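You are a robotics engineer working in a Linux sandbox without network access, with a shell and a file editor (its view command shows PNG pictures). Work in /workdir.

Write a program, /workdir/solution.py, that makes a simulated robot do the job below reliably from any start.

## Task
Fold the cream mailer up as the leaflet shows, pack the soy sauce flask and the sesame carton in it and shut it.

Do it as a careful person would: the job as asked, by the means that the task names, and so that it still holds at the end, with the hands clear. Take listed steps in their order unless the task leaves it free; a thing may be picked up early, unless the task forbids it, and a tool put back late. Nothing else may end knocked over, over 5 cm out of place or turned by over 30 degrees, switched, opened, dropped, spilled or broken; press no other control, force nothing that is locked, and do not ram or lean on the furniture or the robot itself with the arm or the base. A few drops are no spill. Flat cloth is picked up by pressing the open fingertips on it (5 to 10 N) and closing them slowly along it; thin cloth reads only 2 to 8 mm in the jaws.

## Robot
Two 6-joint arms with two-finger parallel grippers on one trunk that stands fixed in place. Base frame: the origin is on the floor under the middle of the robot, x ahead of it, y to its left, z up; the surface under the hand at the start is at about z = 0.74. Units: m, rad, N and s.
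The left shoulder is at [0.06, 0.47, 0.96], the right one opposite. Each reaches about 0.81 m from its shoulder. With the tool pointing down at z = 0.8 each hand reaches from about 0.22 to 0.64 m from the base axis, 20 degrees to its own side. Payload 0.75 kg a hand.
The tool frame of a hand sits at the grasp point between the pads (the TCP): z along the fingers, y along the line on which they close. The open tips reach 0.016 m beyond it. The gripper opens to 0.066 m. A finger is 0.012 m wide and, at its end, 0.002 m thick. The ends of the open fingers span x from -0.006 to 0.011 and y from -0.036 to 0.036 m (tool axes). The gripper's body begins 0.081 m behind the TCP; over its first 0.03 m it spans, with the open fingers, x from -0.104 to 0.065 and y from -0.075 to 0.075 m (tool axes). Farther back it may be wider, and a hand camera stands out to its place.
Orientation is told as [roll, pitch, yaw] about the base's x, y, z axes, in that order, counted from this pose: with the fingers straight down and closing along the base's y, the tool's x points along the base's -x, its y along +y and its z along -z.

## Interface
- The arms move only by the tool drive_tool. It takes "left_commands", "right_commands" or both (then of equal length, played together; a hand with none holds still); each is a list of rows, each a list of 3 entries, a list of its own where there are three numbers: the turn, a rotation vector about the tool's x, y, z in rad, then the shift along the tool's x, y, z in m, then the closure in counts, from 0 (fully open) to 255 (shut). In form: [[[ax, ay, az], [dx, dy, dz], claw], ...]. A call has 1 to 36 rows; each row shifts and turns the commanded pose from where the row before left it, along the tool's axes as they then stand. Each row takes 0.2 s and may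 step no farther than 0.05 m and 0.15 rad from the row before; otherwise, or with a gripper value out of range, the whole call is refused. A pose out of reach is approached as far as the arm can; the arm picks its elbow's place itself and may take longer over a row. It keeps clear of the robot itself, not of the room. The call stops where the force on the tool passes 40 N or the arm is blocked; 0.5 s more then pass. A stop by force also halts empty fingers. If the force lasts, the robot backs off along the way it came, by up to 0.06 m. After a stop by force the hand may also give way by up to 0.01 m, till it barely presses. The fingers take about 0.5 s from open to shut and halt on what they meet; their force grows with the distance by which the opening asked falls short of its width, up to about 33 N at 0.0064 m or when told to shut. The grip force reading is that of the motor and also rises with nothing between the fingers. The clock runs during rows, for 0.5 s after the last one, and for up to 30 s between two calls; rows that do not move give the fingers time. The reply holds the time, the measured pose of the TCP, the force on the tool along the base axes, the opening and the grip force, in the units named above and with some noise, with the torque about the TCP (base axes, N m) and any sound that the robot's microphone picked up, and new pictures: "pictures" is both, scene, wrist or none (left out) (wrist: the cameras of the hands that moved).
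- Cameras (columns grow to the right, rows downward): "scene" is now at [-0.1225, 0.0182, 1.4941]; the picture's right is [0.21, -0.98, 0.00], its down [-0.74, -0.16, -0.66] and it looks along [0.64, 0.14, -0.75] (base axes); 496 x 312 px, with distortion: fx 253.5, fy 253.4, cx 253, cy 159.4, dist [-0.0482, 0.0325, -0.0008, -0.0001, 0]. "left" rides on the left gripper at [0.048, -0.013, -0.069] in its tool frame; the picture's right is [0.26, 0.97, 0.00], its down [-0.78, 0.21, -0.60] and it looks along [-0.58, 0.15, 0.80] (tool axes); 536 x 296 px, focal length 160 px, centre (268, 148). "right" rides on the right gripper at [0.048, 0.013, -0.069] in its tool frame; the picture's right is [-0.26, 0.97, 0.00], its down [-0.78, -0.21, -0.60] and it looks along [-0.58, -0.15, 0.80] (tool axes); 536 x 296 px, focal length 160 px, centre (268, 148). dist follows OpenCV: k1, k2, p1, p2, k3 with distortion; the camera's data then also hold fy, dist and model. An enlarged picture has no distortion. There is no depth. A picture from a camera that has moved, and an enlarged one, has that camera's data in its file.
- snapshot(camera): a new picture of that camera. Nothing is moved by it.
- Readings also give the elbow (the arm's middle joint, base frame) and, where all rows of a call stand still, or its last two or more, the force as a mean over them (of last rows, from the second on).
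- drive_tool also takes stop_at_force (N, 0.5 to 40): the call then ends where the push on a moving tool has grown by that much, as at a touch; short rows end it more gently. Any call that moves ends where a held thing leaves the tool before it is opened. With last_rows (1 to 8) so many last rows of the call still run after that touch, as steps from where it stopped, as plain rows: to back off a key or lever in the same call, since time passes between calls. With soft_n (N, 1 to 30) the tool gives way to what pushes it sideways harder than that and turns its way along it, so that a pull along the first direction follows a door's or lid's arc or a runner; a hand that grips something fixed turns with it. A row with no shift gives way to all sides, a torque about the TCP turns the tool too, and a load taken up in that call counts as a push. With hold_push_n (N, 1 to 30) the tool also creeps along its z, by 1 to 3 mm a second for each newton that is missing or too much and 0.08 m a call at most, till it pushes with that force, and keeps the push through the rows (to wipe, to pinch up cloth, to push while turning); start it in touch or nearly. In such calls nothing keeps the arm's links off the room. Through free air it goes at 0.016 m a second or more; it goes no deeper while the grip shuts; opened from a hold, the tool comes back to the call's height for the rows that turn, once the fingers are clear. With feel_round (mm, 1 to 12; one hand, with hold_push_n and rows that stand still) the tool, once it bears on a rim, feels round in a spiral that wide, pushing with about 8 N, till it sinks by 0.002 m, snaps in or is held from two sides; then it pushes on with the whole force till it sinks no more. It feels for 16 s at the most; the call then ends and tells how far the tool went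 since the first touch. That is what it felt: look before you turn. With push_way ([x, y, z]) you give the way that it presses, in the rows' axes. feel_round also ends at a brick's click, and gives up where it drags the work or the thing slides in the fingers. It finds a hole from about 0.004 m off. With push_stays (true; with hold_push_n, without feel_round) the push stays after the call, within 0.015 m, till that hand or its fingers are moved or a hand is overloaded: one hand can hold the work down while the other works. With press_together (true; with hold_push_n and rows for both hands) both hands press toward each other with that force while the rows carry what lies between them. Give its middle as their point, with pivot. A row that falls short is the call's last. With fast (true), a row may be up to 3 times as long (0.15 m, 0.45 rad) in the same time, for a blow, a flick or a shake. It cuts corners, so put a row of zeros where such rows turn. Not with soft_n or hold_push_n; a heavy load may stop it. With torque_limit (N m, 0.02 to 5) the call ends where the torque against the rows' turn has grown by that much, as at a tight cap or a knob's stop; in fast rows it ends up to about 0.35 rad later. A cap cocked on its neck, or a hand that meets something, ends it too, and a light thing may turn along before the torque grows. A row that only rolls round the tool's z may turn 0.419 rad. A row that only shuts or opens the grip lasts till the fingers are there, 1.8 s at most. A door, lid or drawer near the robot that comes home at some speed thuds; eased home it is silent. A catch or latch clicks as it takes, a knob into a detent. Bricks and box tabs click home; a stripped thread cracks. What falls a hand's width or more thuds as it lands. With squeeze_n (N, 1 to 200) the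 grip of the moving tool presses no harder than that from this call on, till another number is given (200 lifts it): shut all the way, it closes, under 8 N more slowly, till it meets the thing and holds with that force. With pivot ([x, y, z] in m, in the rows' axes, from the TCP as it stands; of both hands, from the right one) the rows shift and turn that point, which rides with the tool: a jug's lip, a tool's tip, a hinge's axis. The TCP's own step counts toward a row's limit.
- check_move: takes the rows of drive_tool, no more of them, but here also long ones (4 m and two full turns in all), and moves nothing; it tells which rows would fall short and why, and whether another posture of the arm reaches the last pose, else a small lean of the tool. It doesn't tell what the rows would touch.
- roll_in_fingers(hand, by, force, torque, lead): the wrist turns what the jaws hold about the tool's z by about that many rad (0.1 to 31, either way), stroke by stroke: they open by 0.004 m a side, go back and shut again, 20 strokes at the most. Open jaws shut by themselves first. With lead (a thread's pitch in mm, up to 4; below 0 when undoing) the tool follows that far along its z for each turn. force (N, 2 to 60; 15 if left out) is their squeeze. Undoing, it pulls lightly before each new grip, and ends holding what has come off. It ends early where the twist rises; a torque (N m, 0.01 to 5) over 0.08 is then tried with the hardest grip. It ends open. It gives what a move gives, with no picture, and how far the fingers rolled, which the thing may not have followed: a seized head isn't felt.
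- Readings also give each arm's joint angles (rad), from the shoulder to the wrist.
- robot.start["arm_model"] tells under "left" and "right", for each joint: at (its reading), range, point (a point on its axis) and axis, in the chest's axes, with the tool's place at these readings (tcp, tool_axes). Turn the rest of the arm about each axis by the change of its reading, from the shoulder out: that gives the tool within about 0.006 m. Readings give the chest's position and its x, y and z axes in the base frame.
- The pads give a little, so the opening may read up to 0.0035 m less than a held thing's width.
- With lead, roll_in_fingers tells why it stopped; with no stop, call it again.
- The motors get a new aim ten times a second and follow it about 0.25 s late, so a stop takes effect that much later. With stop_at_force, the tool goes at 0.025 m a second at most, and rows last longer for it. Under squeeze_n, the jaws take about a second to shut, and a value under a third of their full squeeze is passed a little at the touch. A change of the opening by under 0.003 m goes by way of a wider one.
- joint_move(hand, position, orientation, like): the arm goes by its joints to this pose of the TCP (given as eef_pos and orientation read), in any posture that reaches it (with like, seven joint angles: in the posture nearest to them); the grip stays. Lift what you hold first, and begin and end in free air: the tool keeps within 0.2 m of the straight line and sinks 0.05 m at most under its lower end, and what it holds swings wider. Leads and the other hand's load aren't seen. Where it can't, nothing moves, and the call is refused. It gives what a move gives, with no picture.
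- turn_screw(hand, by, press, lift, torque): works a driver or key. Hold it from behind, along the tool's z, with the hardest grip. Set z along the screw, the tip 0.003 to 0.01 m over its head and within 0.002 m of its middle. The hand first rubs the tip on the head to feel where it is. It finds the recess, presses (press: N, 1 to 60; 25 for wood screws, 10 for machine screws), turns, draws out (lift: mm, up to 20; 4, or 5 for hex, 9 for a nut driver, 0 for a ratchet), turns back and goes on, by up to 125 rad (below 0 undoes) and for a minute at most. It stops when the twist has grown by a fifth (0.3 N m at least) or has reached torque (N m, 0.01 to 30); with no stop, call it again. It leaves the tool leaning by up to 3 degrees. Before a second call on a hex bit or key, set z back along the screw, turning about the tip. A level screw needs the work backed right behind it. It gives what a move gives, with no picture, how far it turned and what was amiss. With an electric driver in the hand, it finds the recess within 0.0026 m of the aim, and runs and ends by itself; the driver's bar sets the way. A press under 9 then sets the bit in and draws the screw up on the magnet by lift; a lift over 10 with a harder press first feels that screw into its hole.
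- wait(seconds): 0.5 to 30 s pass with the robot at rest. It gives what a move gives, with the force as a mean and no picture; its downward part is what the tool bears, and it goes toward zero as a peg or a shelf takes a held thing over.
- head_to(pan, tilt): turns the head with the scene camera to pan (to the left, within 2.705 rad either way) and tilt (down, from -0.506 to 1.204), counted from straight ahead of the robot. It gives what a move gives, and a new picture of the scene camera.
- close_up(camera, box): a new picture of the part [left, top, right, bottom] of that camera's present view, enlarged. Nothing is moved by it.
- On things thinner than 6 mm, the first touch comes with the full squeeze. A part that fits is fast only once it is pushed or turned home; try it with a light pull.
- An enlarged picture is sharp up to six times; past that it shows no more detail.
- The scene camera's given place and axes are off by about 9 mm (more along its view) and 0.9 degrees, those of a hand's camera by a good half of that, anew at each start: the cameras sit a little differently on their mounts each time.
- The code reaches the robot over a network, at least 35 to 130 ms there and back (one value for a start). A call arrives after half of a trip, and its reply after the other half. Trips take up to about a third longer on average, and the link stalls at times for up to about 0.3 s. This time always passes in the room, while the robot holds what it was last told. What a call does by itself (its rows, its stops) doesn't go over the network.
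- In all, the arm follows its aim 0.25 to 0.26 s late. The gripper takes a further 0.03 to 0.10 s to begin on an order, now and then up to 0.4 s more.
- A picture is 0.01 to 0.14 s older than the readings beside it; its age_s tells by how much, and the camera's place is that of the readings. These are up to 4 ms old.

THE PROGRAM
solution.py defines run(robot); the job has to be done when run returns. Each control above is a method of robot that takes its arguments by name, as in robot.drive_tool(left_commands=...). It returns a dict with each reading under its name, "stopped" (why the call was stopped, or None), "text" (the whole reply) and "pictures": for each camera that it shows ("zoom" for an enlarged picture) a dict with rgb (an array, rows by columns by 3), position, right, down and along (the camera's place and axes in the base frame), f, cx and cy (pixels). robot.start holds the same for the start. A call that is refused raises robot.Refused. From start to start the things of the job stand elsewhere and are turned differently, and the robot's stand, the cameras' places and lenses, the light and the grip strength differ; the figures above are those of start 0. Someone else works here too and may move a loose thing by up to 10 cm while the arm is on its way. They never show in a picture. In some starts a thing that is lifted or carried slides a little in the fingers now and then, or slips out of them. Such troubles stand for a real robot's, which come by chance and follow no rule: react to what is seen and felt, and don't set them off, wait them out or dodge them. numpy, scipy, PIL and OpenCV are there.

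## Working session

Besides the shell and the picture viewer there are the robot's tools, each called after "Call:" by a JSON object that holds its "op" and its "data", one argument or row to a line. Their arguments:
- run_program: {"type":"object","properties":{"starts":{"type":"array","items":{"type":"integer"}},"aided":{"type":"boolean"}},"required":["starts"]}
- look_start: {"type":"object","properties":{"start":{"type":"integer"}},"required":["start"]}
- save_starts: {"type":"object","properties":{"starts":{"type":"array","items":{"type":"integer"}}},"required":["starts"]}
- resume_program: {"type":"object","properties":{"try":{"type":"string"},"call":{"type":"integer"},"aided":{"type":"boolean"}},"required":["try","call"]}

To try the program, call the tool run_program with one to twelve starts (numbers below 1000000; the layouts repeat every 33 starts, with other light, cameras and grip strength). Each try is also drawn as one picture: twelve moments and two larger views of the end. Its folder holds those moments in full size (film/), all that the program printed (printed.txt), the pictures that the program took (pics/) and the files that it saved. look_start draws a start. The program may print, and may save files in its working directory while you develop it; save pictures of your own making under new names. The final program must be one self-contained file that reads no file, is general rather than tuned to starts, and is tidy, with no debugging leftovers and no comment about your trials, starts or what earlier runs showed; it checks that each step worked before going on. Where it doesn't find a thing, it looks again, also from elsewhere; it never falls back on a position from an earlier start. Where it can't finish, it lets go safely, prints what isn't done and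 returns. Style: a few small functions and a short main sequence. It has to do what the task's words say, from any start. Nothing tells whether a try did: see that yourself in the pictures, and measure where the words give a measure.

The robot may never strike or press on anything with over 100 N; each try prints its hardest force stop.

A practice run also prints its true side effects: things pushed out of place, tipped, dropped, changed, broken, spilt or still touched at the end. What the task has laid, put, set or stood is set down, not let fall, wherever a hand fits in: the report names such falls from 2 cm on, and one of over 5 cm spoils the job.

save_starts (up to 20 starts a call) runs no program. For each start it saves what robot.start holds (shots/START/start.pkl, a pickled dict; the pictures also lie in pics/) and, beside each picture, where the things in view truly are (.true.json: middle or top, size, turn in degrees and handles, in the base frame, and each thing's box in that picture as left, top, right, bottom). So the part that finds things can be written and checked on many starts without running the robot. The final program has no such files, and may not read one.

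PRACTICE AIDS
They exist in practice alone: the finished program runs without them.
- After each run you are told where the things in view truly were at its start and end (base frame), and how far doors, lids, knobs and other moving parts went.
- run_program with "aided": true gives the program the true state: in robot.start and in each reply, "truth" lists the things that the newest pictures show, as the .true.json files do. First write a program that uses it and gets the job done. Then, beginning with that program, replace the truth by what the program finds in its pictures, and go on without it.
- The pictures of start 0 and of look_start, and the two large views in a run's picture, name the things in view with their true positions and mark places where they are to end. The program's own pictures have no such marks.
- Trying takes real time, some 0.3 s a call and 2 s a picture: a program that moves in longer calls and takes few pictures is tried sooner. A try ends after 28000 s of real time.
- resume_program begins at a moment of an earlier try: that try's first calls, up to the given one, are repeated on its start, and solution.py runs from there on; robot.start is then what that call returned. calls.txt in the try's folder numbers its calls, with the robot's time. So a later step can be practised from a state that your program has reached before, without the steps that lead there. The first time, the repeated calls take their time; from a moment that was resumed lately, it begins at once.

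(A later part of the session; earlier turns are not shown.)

Call:
{"op": "run_program", "data": {
  "starts": [20,21,22,23,24,25]
}}

```text
start 20: the program ran to its end; ended at 195 s after 137 calls; force stops 0; side effects: none; picture: runs/083_start20/film.png
truly, at the start (base frame, m): cream mailer middle [0.279, 0.213, 0.741], turned -93.0 degrees; soy sauce flask middle [0.358, -0.148, 0.759], turned -108.0 degrees; cream mailer inside top [0.283, 0.212, 0.743], turned -93.0 degrees; sesame carton middle [0.33, -0.23, 0.758], turned -115.0 degrees; cream mailer back wall middle [0.372, 0.208, 0.741], turned to -0.0 degrees (shut 90.0, open 0.0); cream mailer left back ear middle [0.377, 0.329, 0.741], turned to 0.0 degrees (shut 90.0, open 0.0); cream mailer lid middle [0.463, 0.203, 0.741], turned to -0.0 degrees (shut 90.0, open 0.0); cream mailer left lid wing middle [0.469, 0.314, 0.741], turned to 0.0 degrees (shut 90.0, open 0.0); cream mailer left outer wall middle [0.287, 0.344, 0.741], turned to -0.0 degrees (shut 90.0, open 0.0); cream mailer left wall top middle [0.289, 0.381, 0.741], turned to 0.0 degrees (shut 90.0, open 0.0); cream mailer right back ear middle [0.364, 0.087, 0.741], turned to 0.0 degrees (shut 90.0, open 0.0); cream mailer tuck flap middle [0.55, 0.198, 0.741], turned to 0.0 degrees (shut 90.0, open 0.0); cream mailer right lid wing middle [0.457, 0.091, 0.741], turned to 0.0 degrees (shut 90.0, open 0.0); cream mailer left inner wall middle [0.291, 0.417, 0.741], turned to 0.0 degrees (shut 90.0, open 0.0); cream mailer right inner wall middle [0.268, 0.008, 0.741], turned to 0.0 degrees (shut 90.0, open 0.0); cream mailer right wall top middle [0.27, 0.044, 0.741], turned to 0.0 degrees (shut 90.0, open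 0.0)
truly, at the end (base frame, m): cream mailer middle [0.279, 0.213, 0.741], turned -93.0 degrees; soy sauce flask middle [0.358, -0.148, 0.759], turned -108.0 degrees; cream mailer inside top [0.283, 0.212, 0.743], turned -93.0 degrees; sesame carton middle [0.33, -0.23, 0.758], turned -115.0 degrees; cream mailer left inner wall middle [0.291, 0.417, 0.741], turned to 0.0 degrees (shut 90.0, open 0.0); cream mailer left wall top middle [0.289, 0.381, 0.741], turned to 0.0 degrees (shut 90.0, open 0.0); cream mailer left outer wall middle [0.287, 0.344, 0.741], turned to -0.0 degrees (shut 90.0, open 0.0); cream mailer left front ear middle [0.195, 0.339, 0.741], turned to -0.0 degrees (shut 90.0, open 0.0); cream mailer left back ear middle [0.377, 0.329, 0.741], turned to 0.0 degrees (shut 90.0, open 0.0); cream mailer front wall middle [0.187, 0.217, 0.741], turned to 0.0 degrees (shut 90.0, open 0.0); cream mailer left lid wing middle [0.469, 0.314, 0.741], turned to 0.0 degrees (shut 90.0, open 0.0); cream mailer back wall middle [0.372, 0.208, 0.741], turned to -0.0 degrees (shut 90.0, open 0.0); yellow board middle [0.341, -0.187, 0.744], turned -111.0 degrees; cream mailer lid middle [0.463, 0.203, 0.741], turned to -0.0 degrees (shut 90.0, open 0.0); cream mailer right front ear middle [0.182, 0.096, 0.741], turned to -0.0 degrees (shut 90.0, open 0.0); cream mailer right outer wall middle [0.272, 0.081, 0.741], turned to -0.0 degrees (shut 90.0, open 0.0)
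truly, parts that move: cream mailer back wall turns from 90 (shut) to 0 (open) degrees: -0 at the start, -0 to -0 on the way, -0 at the end; cream mailer left back ear turns from 90 (shut) to 0 (open) degrees: 0 at the start, 0 to 0 on the way, 0 at the end; cream mailer lid turns from 90 (shut) to 0 (open) degrees: -0 at the start, -0 to -0 on the way, -0 at the end; cream mailer left lid wing turns from 90 (shut) to 0 (open) degrees: 0 at the start, 0 to 0 on the way, 0 at the end; cream mailer left outer wall turns from 90 (shut) to 0 (open) degrees: -0 at the start, -0 to -0 on the way, -0 at the end; cream mailer left wall top turns from 90 (shut) to 0 (open) degrees: 0 at the start, 0 to 0 on the way, 0 at the end; cream mailer right back ear turns from 90 (shut) to 0 (open) degrees: 0 at the start, 0 to 0 on the way, 0 at the end; cream mailer tuck flap turns from 90 (shut) to 0 (open) degrees: 0 at the start, 0 to 0 on the way, 0 at the end
calibrate: the right hand's pictures do not agree
calibrate: the right hand's pictures do not agree
calibrate: the right hand's pictures do not agree
calibrate: the right hand's pictures do not agree
calibrate: the right hand's pictures do not agree
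Not done: folding the mailer, packing the flask, packing the carton, shutting the mailer (the right hand's pictures do not agree).

start 21: the program ran to its end; ended at 549 s after 283 calls; force stops 1, the hardest at 40 N; side effects: none; picture: runs/083_start21/film.png
truly, at the start (base frame, m): cream mailer middle [0.268, 0.127, 0.741], turned -92.0 degrees; soy sauce flask middle [0.351, -0.165, 0.759], turned -65.0 degrees; cream mailer inside top [0.272, 0.127, 0.743], turned -92.0 degrees; sesame carton middle [0.387, -0.244, 0.758], turned -72.0 degrees; yellow board middle [0.366, -0.205, 0.744], turned -68.0 degrees; cream mailer back wall middle [0.36, 0.124, 0.741], turned to -0.0 degrees (shut 90.0, open 0.0); cream mailer right outer wall middle [0.262, -0.004, 0.741], turned to -0.0 degrees (shut 90.0, open 0.0); cream mailer front wall middle [0.176, 0.131, 0.741], turned to 0.0 degrees (shut 90.0, open 0.0); cream mailer right inner wall middle [0.26, -0.077, 0.741], turned to 0.0 degrees (shut 90.0, open 0.0); cream mailer right back ear middle [0.354, 0.003, 0.741], turned to 0.0 degrees (shut 90.0, open 0.0); cream mailer right wall top middle [0.261, -0.041, 0.741], turned to 0.0 degrees (shut 90.0, open 0.0); cream mailer left outer wall middle [0.273, 0.259, 0.741], turned to -0.0 degrees (shut 90.0, open 0.0); cream mailer left back ear middle [0.364, 0.245, 0.741], turned to 0.0 degrees (shut 90.0, open 0.0); cream mailer lid middle [0.451, 0.12, 0.741], turned to -0.0 degrees (shut 90.0, open 0.0); cream mailer left front ear middle [0.181, 0.252, 0.741], turned to -0.0 degrees (shut 90.0, open 0.0); cream mailer right lid wing middle [0.447, 0.008, 0.741], turned to 0.0 degrees (shut 90.0, open 0.0)
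truly, at the end (base frame, m): cream mailer middle [0.347, 0.106, 0.741], turned -78.0 degrees; soy sauce flask middle [0.355, 0.105, 0.754], turned -168.0 degrees; cream mailer inside top [0.351, 0.107, 0.743], turned -78.0 degrees; sesame carton middle [0.357, 0.102, 0.775], turned -169.0 degrees; cream mailer left wall top middle [0.328, 0.199, 0.809], turned to 81.5 degrees (shut 90.0, open 0.0); cream mailer left outer wall middle [0.327, 0.202, 0.775], turned to 89.6 degrees (shut 90.0, open 0.0); cream mailer left inner wall middle [0.328, 0.195, 0.777], turned to 97.8 degrees (shut 90.0, open 0.0); cream mailer left front ear middle [0.293, 0.192, 0.776], turned to 89.5 degrees (shut 90.0, open 0.0); cream mailer left lid wing middle [0.331, 0.187, 0.782], turned to 101.1 degrees (shut 90.0, open 0.0); yellow board middle [0.366, -0.205, 0.744], turned -68.0 degrees; cream mailer lid middle [0.347, 0.106, 0.806], turned to 91.2 degrees (shut 90.0, open 0.0); cream mailer back wall middle [0.404, 0.117, 0.775], turned to 91.1 degrees (shut 90.0, open 0.0); cream mailer tuck flap middle [0.291, 0.095, 0.774], turned to 88.3 degrees (shut 90.0, open 0.0); cream mailer front wall middle [0.286, 0.093, 0.775], turned to 85.0 degrees (shut 90.0, open 0.0); teal t-shirt middle [0.637, -0.285, 0.781]
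truly, parts that move: cream mailer back wall turns from 90 (shut) to 0 (open) degrees: -0 at the start, -0.4 to 146.7 on the way, 91.1 at the end; cream mailer right outer wall turns from 90 (shut) to 0 (open) degrees: -0 at the start, -0.2 to 90.4 on the way, 89.6 at the end; cream mailer front wall turns from 90 (shut) to 0 (open) degrees: 0 at the start, 0 to 146.7 on the way, 85 at the end; cream mailer right inner wall turns from 90 (shut) to 0 (open) degrees: 0 at the start, 0 to 109.3 on the way, 86.3 at the end; cream mailer right back ear turns from 90 (shut) to 0 (open) degrees: 0 at the start, -25.1 to 145.3 on the way, 89.5 at the end; cream mailer right wall top turns from 90 (shut) to 0 (open) degrees: 0 at the start, -0.5 to 98 on the way, 93 at the end; cream mailer left outer wall turns from 90 (shut) to 0 (open) degrees: -0 at the start, -0 to 90.3 on the way, 89.6 at the end; cream mailer left back ear turns from 90 (shut) to 0 (open) degrees: 0 at the start, -24.2 to 153.3 on the way, 89.5 at the end
raise_wall: a move was stopped: stopped in row 7 (left hand): the force on the tool passed its limit at 40 N (the readings are from after the stop); the commanded pose is now the measured one

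start 22: the program ran to its end; ended at 568 s after 281 calls; force stops 1, the hardest at 40 N; side effects: none; picture: runs/083_start22/film.png
truly, at the start (base frame, m): cream mailer middle [0.377, 0.26, 0.741], turned -57.0 degrees; soy sauce flask middle [0.356, -0.122, 0.759], turned -91.0 degrees; cream mailer inside top [0.38, 0.262, 0.743], turned -57.0 degrees; sesame carton middle [0.354, -0.209, 0.758], turned -98.0 degrees; yellow board middle [0.352, -0.165, 0.744], turned -94.0 degrees; cream mailer front wall middle [0.3, 0.209, 0.741], turned to 0.0 degrees (shut 90.0, open 0.0); cream mailer right front ear middle [0.368, 0.108, 0.741], turned to -0.0 degrees (shut 90.0, open 0.0); cream mailer right outer wall middle [0.45, 0.15, 0.741], turned to -0.0 degrees (shut 90.0, open 0.0); cream mailer back wall middle [0.454, 0.311, 0.741], turned to -0.0 degrees (shut 90.0, open 0.0); cream mailer left front ear middle [0.234, 0.311, 0.741], turned to -0.0 degrees (shut 90.0, open 0.0); cream mailer left outer wall middle [0.304, 0.37, 0.741], turned to -0.0 degrees (shut 90.0, open 0.0); cream mailer right wall top middle [0.47, 0.119, 0.741], turned to 0.0 degrees (shut 90.0, open 0.0); cream mailer right back ear middle [0.52, 0.209, 0.741], turned to 0.0 degrees (shut 90.0, open 0.0); cream mailer left wall top middle [0.284, 0.401, 0.741], turned to 0.0 degrees (shut 90.0, open 0.0); cream mailer left back ear middle [0.386, 0.411, 0.741], turned to 0.0 degrees (shut 90.0, open 0.0); cream mailer right inner wall middle [0.49, 0.089, 0.741], turned to 0.0 degrees (shut 90.0, open 0.0)
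truly, at the end (base frame, m): cream mailer middle [0.341, 0.111, 0.741], turned -77.0 degrees; soy sauce flask middle [0.346, 0.108, 0.754], turned -168.0 degrees; sesame carton middle [0.349, 0.108, 0.775], turned -167.0 degrees; cream mailer left wall top middle [0.32, 0.204, 0.809], turned to 84.6 degrees (shut 90.0, open 0.0); cream mailer left outer wall middle [0.319, 0.207, 0.775], turned to 89.6 degrees (shut 90.0, open 0.0); cream mailer left inner wall middle [0.321, 0.2, 0.776], turned to 94.7 degrees (shut 90.0, open 0.0); cream mailer left front ear middle [0.286, 0.196, 0.776], turned to 89.5 degrees (shut 90.0, open 0.0); cream mailer left lid wing middle [0.324, 0.191, 0.782], turned to 101.2 degrees (shut 90.0, open 0.0); cream mailer lid middle [0.341, 0.111, 0.806], turned to 91.2 degrees (shut 90.0, open 0.0); yellow board middle [0.352, -0.165, 0.744], turned -94.0 degrees; cream mailer back wall middle [0.398, 0.124, 0.775], turned to 91.1 degrees (shut 90.0, open 0.0); cream mailer tuck flap middle [0.286, 0.098, 0.774], turned to 88.4 degrees (shut 90.0, open 0.0); cream mailer front wall middle [0.281, 0.097, 0.775], turned to 85.7 degrees (shut 90.0, open 0.0)
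truly, parts that move: cream mailer front wall turns from 90 (shut) to 0 (open) degrees: 0 at the start, 0 to 146.8 on the way, 85.7 at the end; cream mailer right front ear turns from 90 (shut) to 0 (open) degrees: -0 at the start, -24.6 to 149.2 on the way, 89.5 at the end; cream mailer right outer wall turns from 90 (shut) to 0 (open) degrees: -0 at the start, -0.3 to 90.4 on the way, 89.6 at the end; cream mailer back wall turns from 90 (shut) to 0 (open) degrees: -0 at the start, -0 to 146.8 on the way, 91.1 at the end; cream mailer left front ear turns from 90 (shut) to 0 (open) degrees: -0 at the start, -22.8 to 159.3 on the way, 89.5 at the end; cream mailer left outer wall turns from 90 (shut) to 0 (open) degrees: -0 at the start, -0 to 90.3 on the way, 89.6 at the end; cream mailer right wall top turns from 90 (shut) to 0 (open) degrees: 0 at the start, -0.5 to 98.5 on the way, 93.4 at the end; cream mailer right back ear turns from 90 (shut) to 0 (open) degrees: 0 at the start, -25.3 to 145.9 on the way, 89.5 at the end
raise_wall: a move was stopped: stopped in row 6 (left hand): the force on the tool passed its limit at 40 N (the readings are from after the stop); the commanded pose is now the measured one

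start 23: the program ran to its end; ended at 640 s after 316 calls; force stops 0; side effects: none; picture: runs/083_start23/film.png
truly, at the start (base frame, m): cream mailer middle [0.34, 0.068, 0.741], turned -108.0 degrees; soy sauce flask middle [0.443, -0.348, 0.759], turned 145.0 degrees; cream mailer inside top [0.344, 0.067, 0.743], turned -108.0 degrees; sesame carton middle [0.373, -0.297, 0.758], turned 138.0 degrees; yellow board middle [0.411, -0.32, 0.744], turned 142.0 degrees; cream mailer front wall middle [0.252, 0.096, 0.741], turned to 0.0 degrees (shut 90.0, open 0.0); cream mailer right front ear middle [0.216, -0.019, 0.741], turned to -0.0 degrees (shut 90.0, open 0.0); cream mailer right outer wall middle [0.299, -0.058, 0.741], turned to -0.0 degrees (shut 90.0, open 0.0); cream mailer right wall top middle [0.288, -0.093, 0.741], turned to 0.0 degrees (shut 90.0, open 0.0); cream mailer back wall middle [0.428, 0.039, 0.741], turned to -0.0 degrees (shut 90.0, open 0.0); cream mailer right back ear middle [0.389, -0.076, 0.741], turned to 0.0 degrees (shut 90.0, open 0.0); cream mailer right inner wall middle [0.277, -0.127, 0.741], turned to 0.0 degrees (shut 90.0, open 0.0); cream mailer right lid wing middle [0.48, -0.095, 0.741], turned to 0.0 degrees (shut 90.0, open 0.0); cream mailer left front ear middle [0.291, 0.211, 0.741], turned to -0.0 degrees (shut 90.0, open 0.0); cream mailer left outer wall middle [0.381, 0.194, 0.741], turned to -0.0 degrees (shut 90.0, open 0.0); cream mailer left back ear middle [0.464, 0.155, 0.741], turned to 0.0 degrees (shut 90.0, open 0.0)
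truly, at the end (base frame, m): cream mailer middle [0.353, 0.113, 0.741], turned -78.0 degrees; soy sauce flask middle [0.357, 0.115, 0.754], turned 12.0 degrees; sesame carton middle [0.36, 0.115, 0.775], turned 12.0 degrees; yellow board middle [0.411, -0.32, 0.744], turned 142.0 degrees; cream mailer left wall top middle [0.334, 0.207, 0.809], turned to 83.2 degrees (shut 90.0, open 0.0); cream mailer left outer wall middle [0.333, 0.21, 0.775], turned to 89.6 degrees (shut 90.0, open 0.0); cream mailer left back ear middle [0.365, 0.213, 0.773], turned to 89.5 degrees (shut 90.0, open 0.0); cream mailer left inner wall middle [0.335, 0.203, 0.776], turned to 96.1 degrees (shut 90.0, open 0.0); cream mailer left front ear middle [0.299, 0.199, 0.776], turned to 89.5 degrees (shut 90.0, open 0.0); cream mailer left lid wing middle [0.337, 0.194, 0.782], turned to 101.2 degrees (shut 90.0, open 0.0); cream mailer lid middle [0.353, 0.113, 0.806], turned to 91.2 degrees (shut 90.0, open 0.0); cream mailer back wall middle [0.41, 0.125, 0.775], turned to 91.1 degrees (shut 90.0, open 0.0); cream mailer tuck flap middle [0.298, 0.102, 0.774], turned to 88.4 degrees (shut 90.0, open 0.0); cream mailer front wall middle [0.293, 0.101, 0.775], turned to 85.2 degrees (shut 90.0, open 0.0); teal t-shirt middle [0.687, -0.435, 0.781]
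truly, parts that move: cream mailer front wall turns from 90 (shut) to 0 (open) degrees: 0 at the start, 0 to 146.5 on the way, 85.2 at the end; cream mailer right front ear turns from 90 (shut) to 0 (open) degrees: -0 at the start, -23.8 to 147.1 on the way, 89.5 at the end; cream mailer right outer wall turns from 90 (shut) to 0 (open) degrees: -0 at the start, -0.1 to 90.4 on the way, 89.6 at the end; cream mailer right wall top turns from 90 (shut) to 0 (open) degrees: 0 at the start, -0.5 to 98.4 on the way, 93.5 at the end; cream mailer back wall turns from 90 (shut) to 0 (open) degrees: -0 at the start, -0 to 146.3 on the way, 91.1 at the end; cream mailer right back ear turns from 90 (shut) to 0 (open) degrees: 0 at the start, -23.9 to 145.2 on the way, 89.5 at the end; cream mailer right inner wall turns from 90 (shut) to 0 (open) degrees: 0 at the start, 0 to 109.6 on the way, 85.8 at the end; cream mailer right lid wing turns from 90 (shut) to 0 (open) degrees: 0 at the start, -0.8 to 172 on the way, 103.2 at the end
pack: the soy sauce flask was not found

start 24: the program ran to its end; ended at 567 s after 282 calls; force stops 0; side effects: none; picture: runs/083_start24/film.png
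truly, at the start (base frame, m): cream mailer middle [0.394, 0.137, 0.741], turned -62.0 degrees; soy sauce flask middle [0.517, -0.246, 0.759], turned -119.0 degrees; cream mailer inside top [0.398, 0.139, 0.743], turned -62.0 degrees; sesame carton middle [0.474, -0.321, 0.758], turned -126.0 degrees; cream mailer front wall middle [0.313, 0.094, 0.741], turned to 0.0 degrees (shut 90.0, open 0.0); cream mailer back wall middle [0.476, 0.181, 0.741], turned to -0.0 degrees (shut 90.0, open 0.0); cream mailer right outer wall middle [0.456, 0.02, 0.741], turned to -0.0 degrees (shut 90.0, open 0.0); cream mailer left outer wall middle [0.332, 0.254, 0.741], turned to -0.0 degrees (shut 90.0, open 0.0); cream mailer right front ear middle [0.371, -0.013, 0.741], turned to -0.0 degrees (shut 90.0, open 0.0); cream mailer left front ear middle [0.257, 0.201, 0.741], turned to -0.0 degrees (shut 90.0, open 0.0); cream mailer right back ear middle [0.532, 0.073, 0.741], turned to 0.0 degrees (shut 90.0, open 0.0); cream mailer left back ear middle [0.418, 0.287, 0.741], turned to 0.0 degrees (shut 90.0, open 0.0); cream mailer right wall top middle [0.474, -0.012, 0.741], turned to 0.0 degrees (shut 90.0, open 0.0); cream mailer left wall top middle [0.315, 0.286, 0.741], turned to 0.0 degrees (shut 90.0, open 0.0); cream mailer lid middle [0.556, 0.223, 0.741], turned to -0.0 degrees (shut 90.0, open 0.0); cream mailer right inner wall middle [0.491, -0.044, 0.741], turned to 0.0 degrees (shut 90.0, open 0.0)
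truly, at the end (base frame, m): cream mailer middle [0.337, 0.112, 0.741], turned -77.0 degrees; soy sauce flask middle [0.34, 0.115, 0.754], turned 12.0 degrees; sesame carton middle [0.341, 0.115, 0.775], turned 14.0 degrees; cream mailer left wall top middle [0.315, 0.205, 0.809], turned to 84.7 degrees (shut 90.0, open 0.0); cream mailer left outer wall middle [0.315, 0.208, 0.775], turned to 89.6 degrees (shut 90.0, open 0.0); cream mailer left inner wall middle [0.316, 0.201, 0.776], turned to 94.7 degrees (shut 90.0, open 0.0); cream mailer left front ear middle [0.281, 0.197, 0.776], turned to 89.5 degrees (shut 90.0, open 0.0); cream mailer left lid wing middle [0.319, 0.192, 0.782], turned to 101.2 degrees (shut 90.0, open 0.0); yellow board middle [0.493, -0.281, 0.744], turned -122.0 degrees; cream mailer lid middle [0.337, 0.112, 0.806], turned to 91.2 degrees (shut 90.0, open 0.0); cream mailer back wall middle [0.394, 0.125, 0.775], turned to 91.1 degrees (shut 90.0, open 0.0); cream mailer tuck flap middle [0.282, 0.099, 0.774], turned to 88.3 degrees (shut 90.0, open 0.0); cream mailer front wall middle [0.277, 0.098, 0.775], turned to 85.2 degrees (shut 90.0, open 0.0)
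truly, parts that move: cream mailer front wall turns from 90 (shut) to 0 (open) degrees: 0 at the start, 0 to 146.2 on the way, 85.2 at the end; cream mailer back wall turns from 90 (shut) to 0 (open) degrees: -0 at the start, -0 to 146.1 on the way, 91.1 at the end; cream mailer right outer wall turns from 90 (shut) to 0 (open) degrees: -0 at the start, -0 to 90.4 on the way, 89.6 at the end; cream mailer left outer wall turns from 90 (shut) to 0 (open) degrees: -0 at the start, -0 to 90.3 on the way, 89.6 at the end; cream mailer right front ear turns from 90 (shut) to 0 (open) degrees: -0 at the start, -22.9 to 148.1 on the way, 89.5 at the end; cream mailer left front ear turns from 90 (shut) to 0 (open) degrees: -0 at the start, -21.3 to 163 on the way, 89.5 at the end; cream mailer right back ear turns from 90 (shut) to 0 (open) degrees: 0 at the start, -23.5 to 142.8 on the way, 89.5 at the end; cream mailer left back ear turns from 90 (shut) to 0 (open) degrees: 0 at the start, -22.6 to 152.8 on the way, 89.5 at the end
raise_wall: a move was stopped: left hand out of reach, approached as far as the arm can: row 9 (row 9: the arm would meet the robot's body; short by 0.004 m and 0.017 rad)

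start 25: the program ran to its end; ended at 138 s after 80 calls; force stops 0; side effects: none; picture: runs/083_start25/film.png
truly, at the start (base frame, m): cream mailer middle [0.308, 0.206, 0.741], turned -54.0 degrees; soy sauce flask middle [0.345, -0.216, 0.759], turned 8.0 degrees; cream mailer inside top [0.311, 0.208, 0.743], turned -54.0 degrees; sesame carton middle [0.432, -0.205, 0.758], turned 1.0 degrees; cream mailer front wall middle [0.233, 0.152, 0.741], turned to 0.0 degrees (shut 90.0, open 0.0); yellow board middle [0.388, -0.214, 0.744], turned 5.0 degrees; cream mailer right outer wall middle [0.385, 0.098, 0.741], turned to -0.0 degrees (shut 90.0, open 0.0); cream mailer right front ear middle [0.305, 0.054, 0.741], turned to -0.0 degrees (shut 90.0, open 0.0); cream mailer back wall middle [0.383, 0.26, 0.741], turned to -0.0 degrees (shut 90.0, open 0.0); cream mailer right wall top middle [0.406, 0.069, 0.741], turned to 0.0 degrees (shut 90.0, open 0.0); cream mailer right back ear middle [0.453, 0.16, 0.741], turned to 0.0 degrees (shut 90.0, open 0.0); cream mailer right inner wall middle [0.428, 0.039, 0.741], turned to 0.0 degrees (shut 90.0, open 0.0); cream mailer left outer wall middle [0.231, 0.313, 0.741], turned to -0.0 degrees (shut 90.0, open 0.0); cream mailer left back ear middle [0.311, 0.357, 0.741], turned to 0.0 degrees (shut 90.0, open 0.0); cream mailer lid middle [0.457, 0.313, 0.741], turned to -0.0 degrees (shut 90.0, open 0.0); cream mailer right lid wing middle [0.522, 0.222, 0.741], turned to 0.0 degrees (shut 90.0, open 0.0)
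truly, at the end (base frame, m): cream mailer middle [0.308, 0.206, 0.741], turned -54.0 degrees; soy sauce flask middle [0.345, -0.216, 0.759], turned 8.0 degrees; cream mailer inside top [0.311, 0.208, 0.743], turned -54.0 degrees; sesame carton middle [0.432, -0.205, 0.758], turned 1.0 degrees; cream mailer left back ear middle [0.311, 0.357, 0.741], turned to 0.0 degrees (shut 90.0, open 0.0); cream mailer left lid wing middle [0.391, 0.404, 0.741], turned to 0.0 degrees (shut 90.0, open 0.0); cream mailer left inner wall middle [0.188, 0.372, 0.741], turned to 0.0 degrees (shut 90.0, open 0.0); cream mailer left wall top middle [0.209, 0.343, 0.741], turned to 0.0 degrees (shut 90.0, open 0.0); cream mailer left outer wall middle [0.231, 0.313, 0.741], turned to -0.0 degrees (shut 90.0, open 0.0); cream mailer lid middle [0.457, 0.313, 0.741], turned to -0.0 degrees (shut 90.0, open 0.0); cream mailer back wall middle [0.383, 0.26, 0.741], turned to -0.0 degrees (shut 90.0, open 0.0); yellow board middle [0.388, -0.214, 0.744], turned 5.0 degrees; cream mailer tuck flap middle [0.527, 0.364, 0.741], turned to 0.0 degrees (shut 90.0, open 0.0); cream mailer front wall middle [0.233, 0.152, 0.741], turned to 0.0 degrees (shut 90.0, open 0.0); cream mailer right lid wing middle [0.522, 0.222, 0.741], turned to 0.0 degrees (shut 90.0, open 0.0); teal t-shirt middle [0.637, -0.335, 0.781]
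truly, parts that move: cream mailer front wall turns from 90 (shut) to 0 (open) degrees: 0 at the start, 0 to 0 on the way, 0 at the end; cream mailer right outer wall turns from 90 (shut) to 0 (open) degrees: -0 at the start, -0 to -0 on the way, -0 at the end; cream mailer right front ear turns from 90 (shut) to 0 (open) degrees: -0 at the start, -0 to -0 on the way, -0 at the end; cream mailer back wall turns from 90 (shut) to 0 (open) degrees: -0 at the start, -0 to -0 on the way, -0 at the end; cream mailer right wall top turns from 90 (shut) to 0 (open) degrees: 0 at the start, 0 to 0 on the way, 0 at the end; cream mailer right back ear turns from 90 (shut) to 0 (open) degrees: 0 at the start, 0 to 0 on the way, 0 at the end; cream mailer right inner wall turns from 90 (shut) to 0 (open) degrees: 0 at the start, 0 to 0 on the way, 0 at the end; cream mailer left outer wall turns from 90 (shut) to 0 (open) degrees: -0 at the start, -0 to -0 on the way, -0 at the end
raise_wall: a move was stopped: left hand out of reach, approached as far as the arm can: row 21 (row 21: the arm would meet the robot's body; short by 0.007 m and 0.087 rad)
raise_wall: a move was stopped: left hand out of reach, approached as far as the arm can: row 20 (row 20: the arm would meet the robot's body; short by 0.006 m and 0.07 rad)
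raise_wall: a move was stopped: left hand out of reach, approached as far as the arm can: row 20 (row 20: the arm would meet the robot's body; short by 0.005 m and 0.07 rad)
raise_wall: a move was stopped: left hand out of reach, approached as far as the arm can: row 20 (row 20: the arm would meet the robot's body; short by 0.006 m and 0.07 rad)
raise_wall: a move was stopped: left hand out of reach, approached as far as the arm can: row 20 (row 20: the arm would meet the robot's body; short by 0.006 m and 0.07 rad)
Not done: folding the mailer, packing the flask, packing the carton, shutting the mailer (a move was stopped: left hand out of reach, approached as far as the arm can: row 20 (row 20: the arm would meet the robot's body; short by 0.006 m and 0.07 rad)).
```

```bash
cd /workdir; ls; cat build.sh; wc -l dev/*.py; ls runs | tail -20
```

```text
build.sh
dev
mont.py
p.sh
pics
runs
shots
solution.py
start0
v.py
#!/bin/bash
# ./build.sh [dbg.py]
cd /workdir/dev; cat head.py model.py vision.py track.py goods.py arm.py calib.py fold.py pack.py plan.py main.py "$@" > ../solution.py
  1205 dev/aided_056.py
    48 dev/an2.py
   306 dev/arm.py
    37 dev/base.py
     3 dev/blob.py
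    80 dev/calib.py
   108 dev/dbg.py
    66 dev/dry.py
     8 dev/e1.py
    30 dev/e2.py
    30 dev/e3.py
    25 dev/e4.py
    28 dev/e5.py
    19 dev/e6.py
    36 dev/e7.py
    21 dev/e8.py
    17 dev/e9.py
    41 dev/fit0.py
   401 dev/fold.py
    62 dev/geo.py
    94 dev/goods.py
   111 dev/head.py
     3 dev/lib.py
    43 dev/main.py
    25 dev/maps.py
    76 dev/model.py
   203 dev/pack.py
    86 dev/plan.py
  1617 dev/sol_062_dbg.py
     5 dev/tools.py
   155 dev/track.py
    59 dev/tv.py
    95 dev/vision.py
    23 dev/w1.py
  5166 total
079_start7
080_start529
080_start531
080_start532
080_start534
080_start536
080_start537
080_start538
080_start539
080_start542
080_start546
081_start18
081_start7
082_start7
083_start20
083_start21
083_start22
083_start23
083_start24
083_start25
```

```bash
cd /workdir; cat dev/calib.py; cat dev/plan.py dev/main.py
```

```text
# ---------------------------------------------------------------- finding the blank, calibrating

def top_view(camera, corner, size, pixel, height):
    """The picture laid out on a level plane: rows run along x, columns along y, from `corner`."""
    x, y = np.meshgrid(*(c + np.arange(0, s, pixel) for c, s in zip(corner, size)), indexing='ij')
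    pixels = camera.project(np.dstack([x, y, np.full_like(x, height)]))
    return camera.sample(pixels), camera.sees(pixels, 0)


def search_blank(camera, pixel=0.004, radius=0.34):
    """The flat blank's best rough pose in a wide picture."""
    corner = np.array([-0.2, -0.8])
    view, seen = top_view(camera, corner, (1.3, 1.7), pixel, TABLE + CARD)
    bright = np.log(np.maximum(view[..., 2], 0.45 * np.percentile(view[seen][:, 2], 97)))
    best = -np.inf, None
    for heading in np.radians(np.arange(-90, 91, 2)):
        points, _, outward = flat_rim(planar(radius, radius, heading))
        kernel = np.zeros((int(2 * radius / pixel),) * 2, np.float32)
        for sign in (1, -1):
            np.add.at(kernel, tuple(np.round((points - sign * 0.006 * outward)[:, :2] / pixel).astype(int).T), sign)
        score = cv2.matchTemplate(np.float32(bright), kernel, cv2.TM_CCORR)
        if score.max() > best[0]:
            best = score.max(), planar(*(corner + radius + pixel * np.array(np.unravel_index(score.argmax(), score.shape))), heading)
    return best[1]


def find_blank(rig):
    """Aim the head at the blank and find its pose. It then serves to correct the scene camera's tilt and height."""
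    for glance in (None, (0.4, 0.1), (0.4, 0.4), (0.4, -0.2)):
        if glance:
            rig.turn_head(np.array([*glance, TABLE]))
        rig.turn_head(search_blank(rig.view())[:3, 3] - 0.1 * LEFT)
        wide = rig.scene
        M = search_blank(wide)
        x, _ = fit_rim([wide], lambda x: [(wide.pose, *flat_rim(planar(*x)))], np.r_[M[:2, 3], heading_of(M)],
                       np.array([0.01, 0.01, 0.03]), (5, 3, 2))
        M, rim = planar(*x), flat_rim(planar(*x))
        x, (count,) = fit_rim([rig.zoom(rim[0])], lambda x: [(nudged(wide.pose, x), *rim)], np.zeros(6),
                              np.array([0.01] * 3 + [0.02] * 3), (8, 5, 3, 2))
        if count > 0.5 * len(RIM):
            wide.pose = nudged(wide.pose, x)
            return M
    raise Failed('the flat mailer was not found')


def viewpoints(arm, M):
    """Varied poses from which the hand's camera sees the blank."""
    centre = M[:3, 3]
    toward = unit((centre - arm.shoulder) * (1, 1, 0))
    across = np.cross(UP, toward)
    for pitch, sway, roll, height in ((0.1, 0, 0, 0.10), (0.2, 0.5, -1.2, 0.07), (0.0, -0.5, 1.2, 0.07), (0.5, 0.45, 1.5, 0.07),
                                      (0.5, -0.45, -1.5, 0.07), (-0.2, 0, 0.7, 0.13), (0.35, 0, -0.5, 0.06)):
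        along = unit(np.tan(pitch) * toward + np.tan(sway) * across - UP)
        poses = [tool(centre + height * UP + out * toward, along, rz(roll) @ -toward) for out in np.arange(0.04, -0.4, -0.01)]
        yield from [T for T in poses if arm.postures(shifted(T, 0.03 * toward))][:1]


def calibrate(rig, box, arm):
    """Find the arm's joint zeros and its camera's seat from pictures of the flat blank."""
    M, views = box.look(), []
    for T in list(viewpoints(arm, M)):
        rig.jump(arm, T)
        camera = rig.hand_view(arm)
        count, pose = locate_camera(camera, M)
        if count > 60:
            views.append((arm.q, pose))
    park(rig, arm)
    require(len(views) >= 4, f'the {arm.name} hand does not see the mailer')
    require(gap(M, box.look())[0] < 0.002, 'the mailer was moved')
    spread = np.r_[np.radians([1.5, 1, 1, 4, 2, 4]), [0.01] * 3, [0.004] * 3, [0.01] * 3]

    def costs(errors):
        misses = [np.linalg.inv(pose) @ arm.camera_at(q, errors) for q, pose in views]
        return np.concatenate([np.r_[m[:3, 3] / 0.0006, rotvec(m[:3, :3]) / 0.003] for m in misses] + [errors / spread])

    fit = least_squares(costs, np.zeros(15), x_scale=spread, loss='soft_l1')
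    require(np.median(np.abs(fit.fun)) < 1.5, f'the {arm.name} hand\'s pictures do not agree')
    arm.errors = fit.x
    arm.aim = arm.pose

# ---------------------------------------------------------------- where to work

# What the mailer covers as it is folded: strips that reach so far to the front, the back and the right.
BOX = [(-0.06, 0.06, 0.11)]
WALLS_UP = [(-0.065, 0.065, 0.24)]
HALF_FLAT = WALLS_UP + [(-0.125, 0, 0.15)]
FLAT = HALF_FLAT + [(0, 0.22, 0.15), (0, 0.3, 0.085)]


class Room:
    """The part of the table known to be free: as near and as far as the blank lay, and beside the board with the goods."""

    def __init__(self, blank, board):
        self.near, self.far = apply(blank, [(-0.145, 0, 0), (0.32, 0, 0)])[:, 0]
        self.board = np.array([(*point, TABLE) for point, _ in around(board, 0.01)])

    def beside_board(self, M, strips):
        x, y, _ = apply(np.linalg.inv(M), self.board).T
        return min(np.max([front - x, x - back, -right - y], 0).min() for front, back, right in strips)

    def clearance(self, M, strips):
        ends = M[0, 3] + M[0, 0] * np.array(strips)[:, :2]
        return min(self.beside_board(M, strips), ends.min() - self.near, self.far - ends.max())


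class Stage:
    """A part of the job: the poses on the mailer that the arms must reach, what the mailer covers, and where it is best done."""

    def __init__(self, room, needs, strips, best=None):
        self.room, self.needs, self.strips = room, needs, strips
        self.place = best and self.better(planar(*best))

    def ease(self, M):
        return min(arm.ease(M @ T) for arm, T in self.needs)

    def cost(self, M):
        return 10 * max(0.2 - self.ease(M), 0) ** 2 + 150 * max(0.02 - self.room.clearance(M, self.strips), 0) ** 2

    def better(self, M, pivot=(0, 0, 0), freedom=(1, 1, 1)):
        """A pose near M that is in easy reach and clear, come to by shifts (x, y) and a turn about the pivot, as far as these are free."""
        def moved(x):
            return M @ frame(rz(3 * x[2]), (x[0], x[1], 0) + pivot - rz(3 * x[2]) @ pivot)

        best, pivot = np.zeros(3), np.array(pivot)
        for step, count in ((0.03, 3), (0.015, 1), (0.008, 1), (0.004, 1)):
            grid = itertools.product(*(range(-count * free, count * free + 1) for free in freedom))
            best = min((best + step * np.array(d) for d in grid), key=lambda x: self.cost(moved(x)) + np.linalg.norm(x * (1, 1, 0.9)))
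        return moved(best)

    def approach(self, M, t):
        """The pose at t (0 to 1) on the way from M to this stage's place, which swerves round the board."""
        poses = [shifted(between(M, self.place, t), y * LEFT) for y in np.linspace(0, 0.16 * t * (1 - t), 12)]
        return next((T for T in poses if self.room.beside_board(T, self.strips) > 0.018), poses[-1])


def swing_needs(arm, end, walls):
    return [(arm, ear_grip(end, wall)) for wall in walls]


def ear_needs(arm, end):
    return ([(arm, straddle(ENDS[end] * 0.09, EAR_TIP, 0.05, tilt)) for tilt in (0, 54)] +
            [(arm, shifted(ear_grip(end, 0), (0, 0.045, z))) for z in (0, 0.05)] + swing_needs(arm, end, (0, 30)))


def side_needs(arm, height):
    ears = [shifted(ear_push(arm.name, end, 80, angle), height * UP) for end in ENDS for angle in (-28, 70, 155)]
    rolls = [roll_grip(np.eye(4), arm.name, *angles)[0] for angles in ((34, 14), (91, 50), (89, 145))]
    return [(arm, T) for T in ears + rolls + [wall_grip(np.eye(4), arm.name, 0.04, 0.02)[0]]]


def plan_stages(rig, box):
    L, R, here = *rig.arms, np.eye(4)
    room = Room(box.pose, find_board(rig))
    left = (swing_needs(L, 'front', (80, 120, 165)) + side_needs(L, 0) + [(L, panel_grip(outer, 0, 20)) for outer in (10, 90)] +
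            [(R, tilted(here, tilt) @ lid_grip('right', wall, -12)) for tilt, wall in ((0, 76), (TILT, 90), (0, 104))] + [(R, PANEL_HOLD)])
    rest = ([(R, shifted(seat(z) @ ITEM_GRIP, -0.018 * AHEAD)) for z in (0.014, 0.1)] + [(R, BOX_PIN)] +
            [(arm, wing_grip(here, arm.name, angle)[0]) for arm in rig.arms for angle in (-20, 175)] +
            [(arm, backed(edge_grip(arm.name + ' wing', angle), 0.045)) for arm in rig.arms for angle in (0, 45)] +
            [(L, edge_grip('flap', angle)) for angle in (0, 130)] + [(L, T) for T in tuck_entry(0)] +
            [(L, tuck_grip(here, *angles)[0]) for angles in ((51, 112), (92, 90, -5))])
    return (Stage(room, ear_needs(L, 'back'), FLAT),
            Stage(room, swing_needs(L, 'back', (80, 120, 165)) + ear_needs(L, 'front'), HALF_FLAT, (0.43, 0.18, -0.26)),
            Stage(room, left, WALLS_UP, (0.39, 0.18, -0.23)),
            Stage(room, side_needs(R, LIFT) + rest, BOX, (0.355, 0.115, 0.23)),
            Stage(room, rest, BOX))

# ---------------------------------------------------------------- the job

TRIES = 5


def attempt(rig, box, step, *details):
    """Do a step. Where it fails, let go and begin it again from a fresh look."""
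    for remaining in reversed(range(TRIES)):
        try:
            return step(rig, box, *details)
        except (Failed, rig.robot.Refused) as trouble:
            print(f'{step.__name__}: {trouble}')
            let_go(rig)
            if not remaining:
                raise


def run(robot):
    rig = Rig(robot)
    to_do = ['folding the mailer', 'packing the flask', 'packing the carton', 'shutting the mailer']
    try:
        for arm in rig.arms:
            park(rig, arm)
        box = Mailer(rig, find_blank(rig))
        for arm in rig.arms:
            attempt(rig, box, calibrate, arm)
        back, front, left, right, rest = attempt(rig, box, plan_stages)
        attempt(rig, box, raise_wall, 'back', back, front)
        attempt(rig, box, raise_wall, 'front', front, left)
        attempt(rig, box, fold_left_ears, left)
        attempt(rig, box, raise_left_side, left.place)
        attempt(rig, box, roll_left_side)
        attempt(rig, box, roll_right_side, right.place)
        to_do.pop(0)
        attempt(rig, box, pack, rest, FLASK, CARD, 0.011)
        to_do.pop(0)
        attempt(rig, box, pack, rest, CARTON, CARD + FLASK.height, 0.007)
        to_do.pop(0)
        attempt(rig, box, fold_wings_and_flap, rest)
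        attempt(rig, box, shut_lid)
    except (Failed, robot.Refused) as trouble:
        print(f'Not done: {", ".join(to_do)} ({trouble}).')
```

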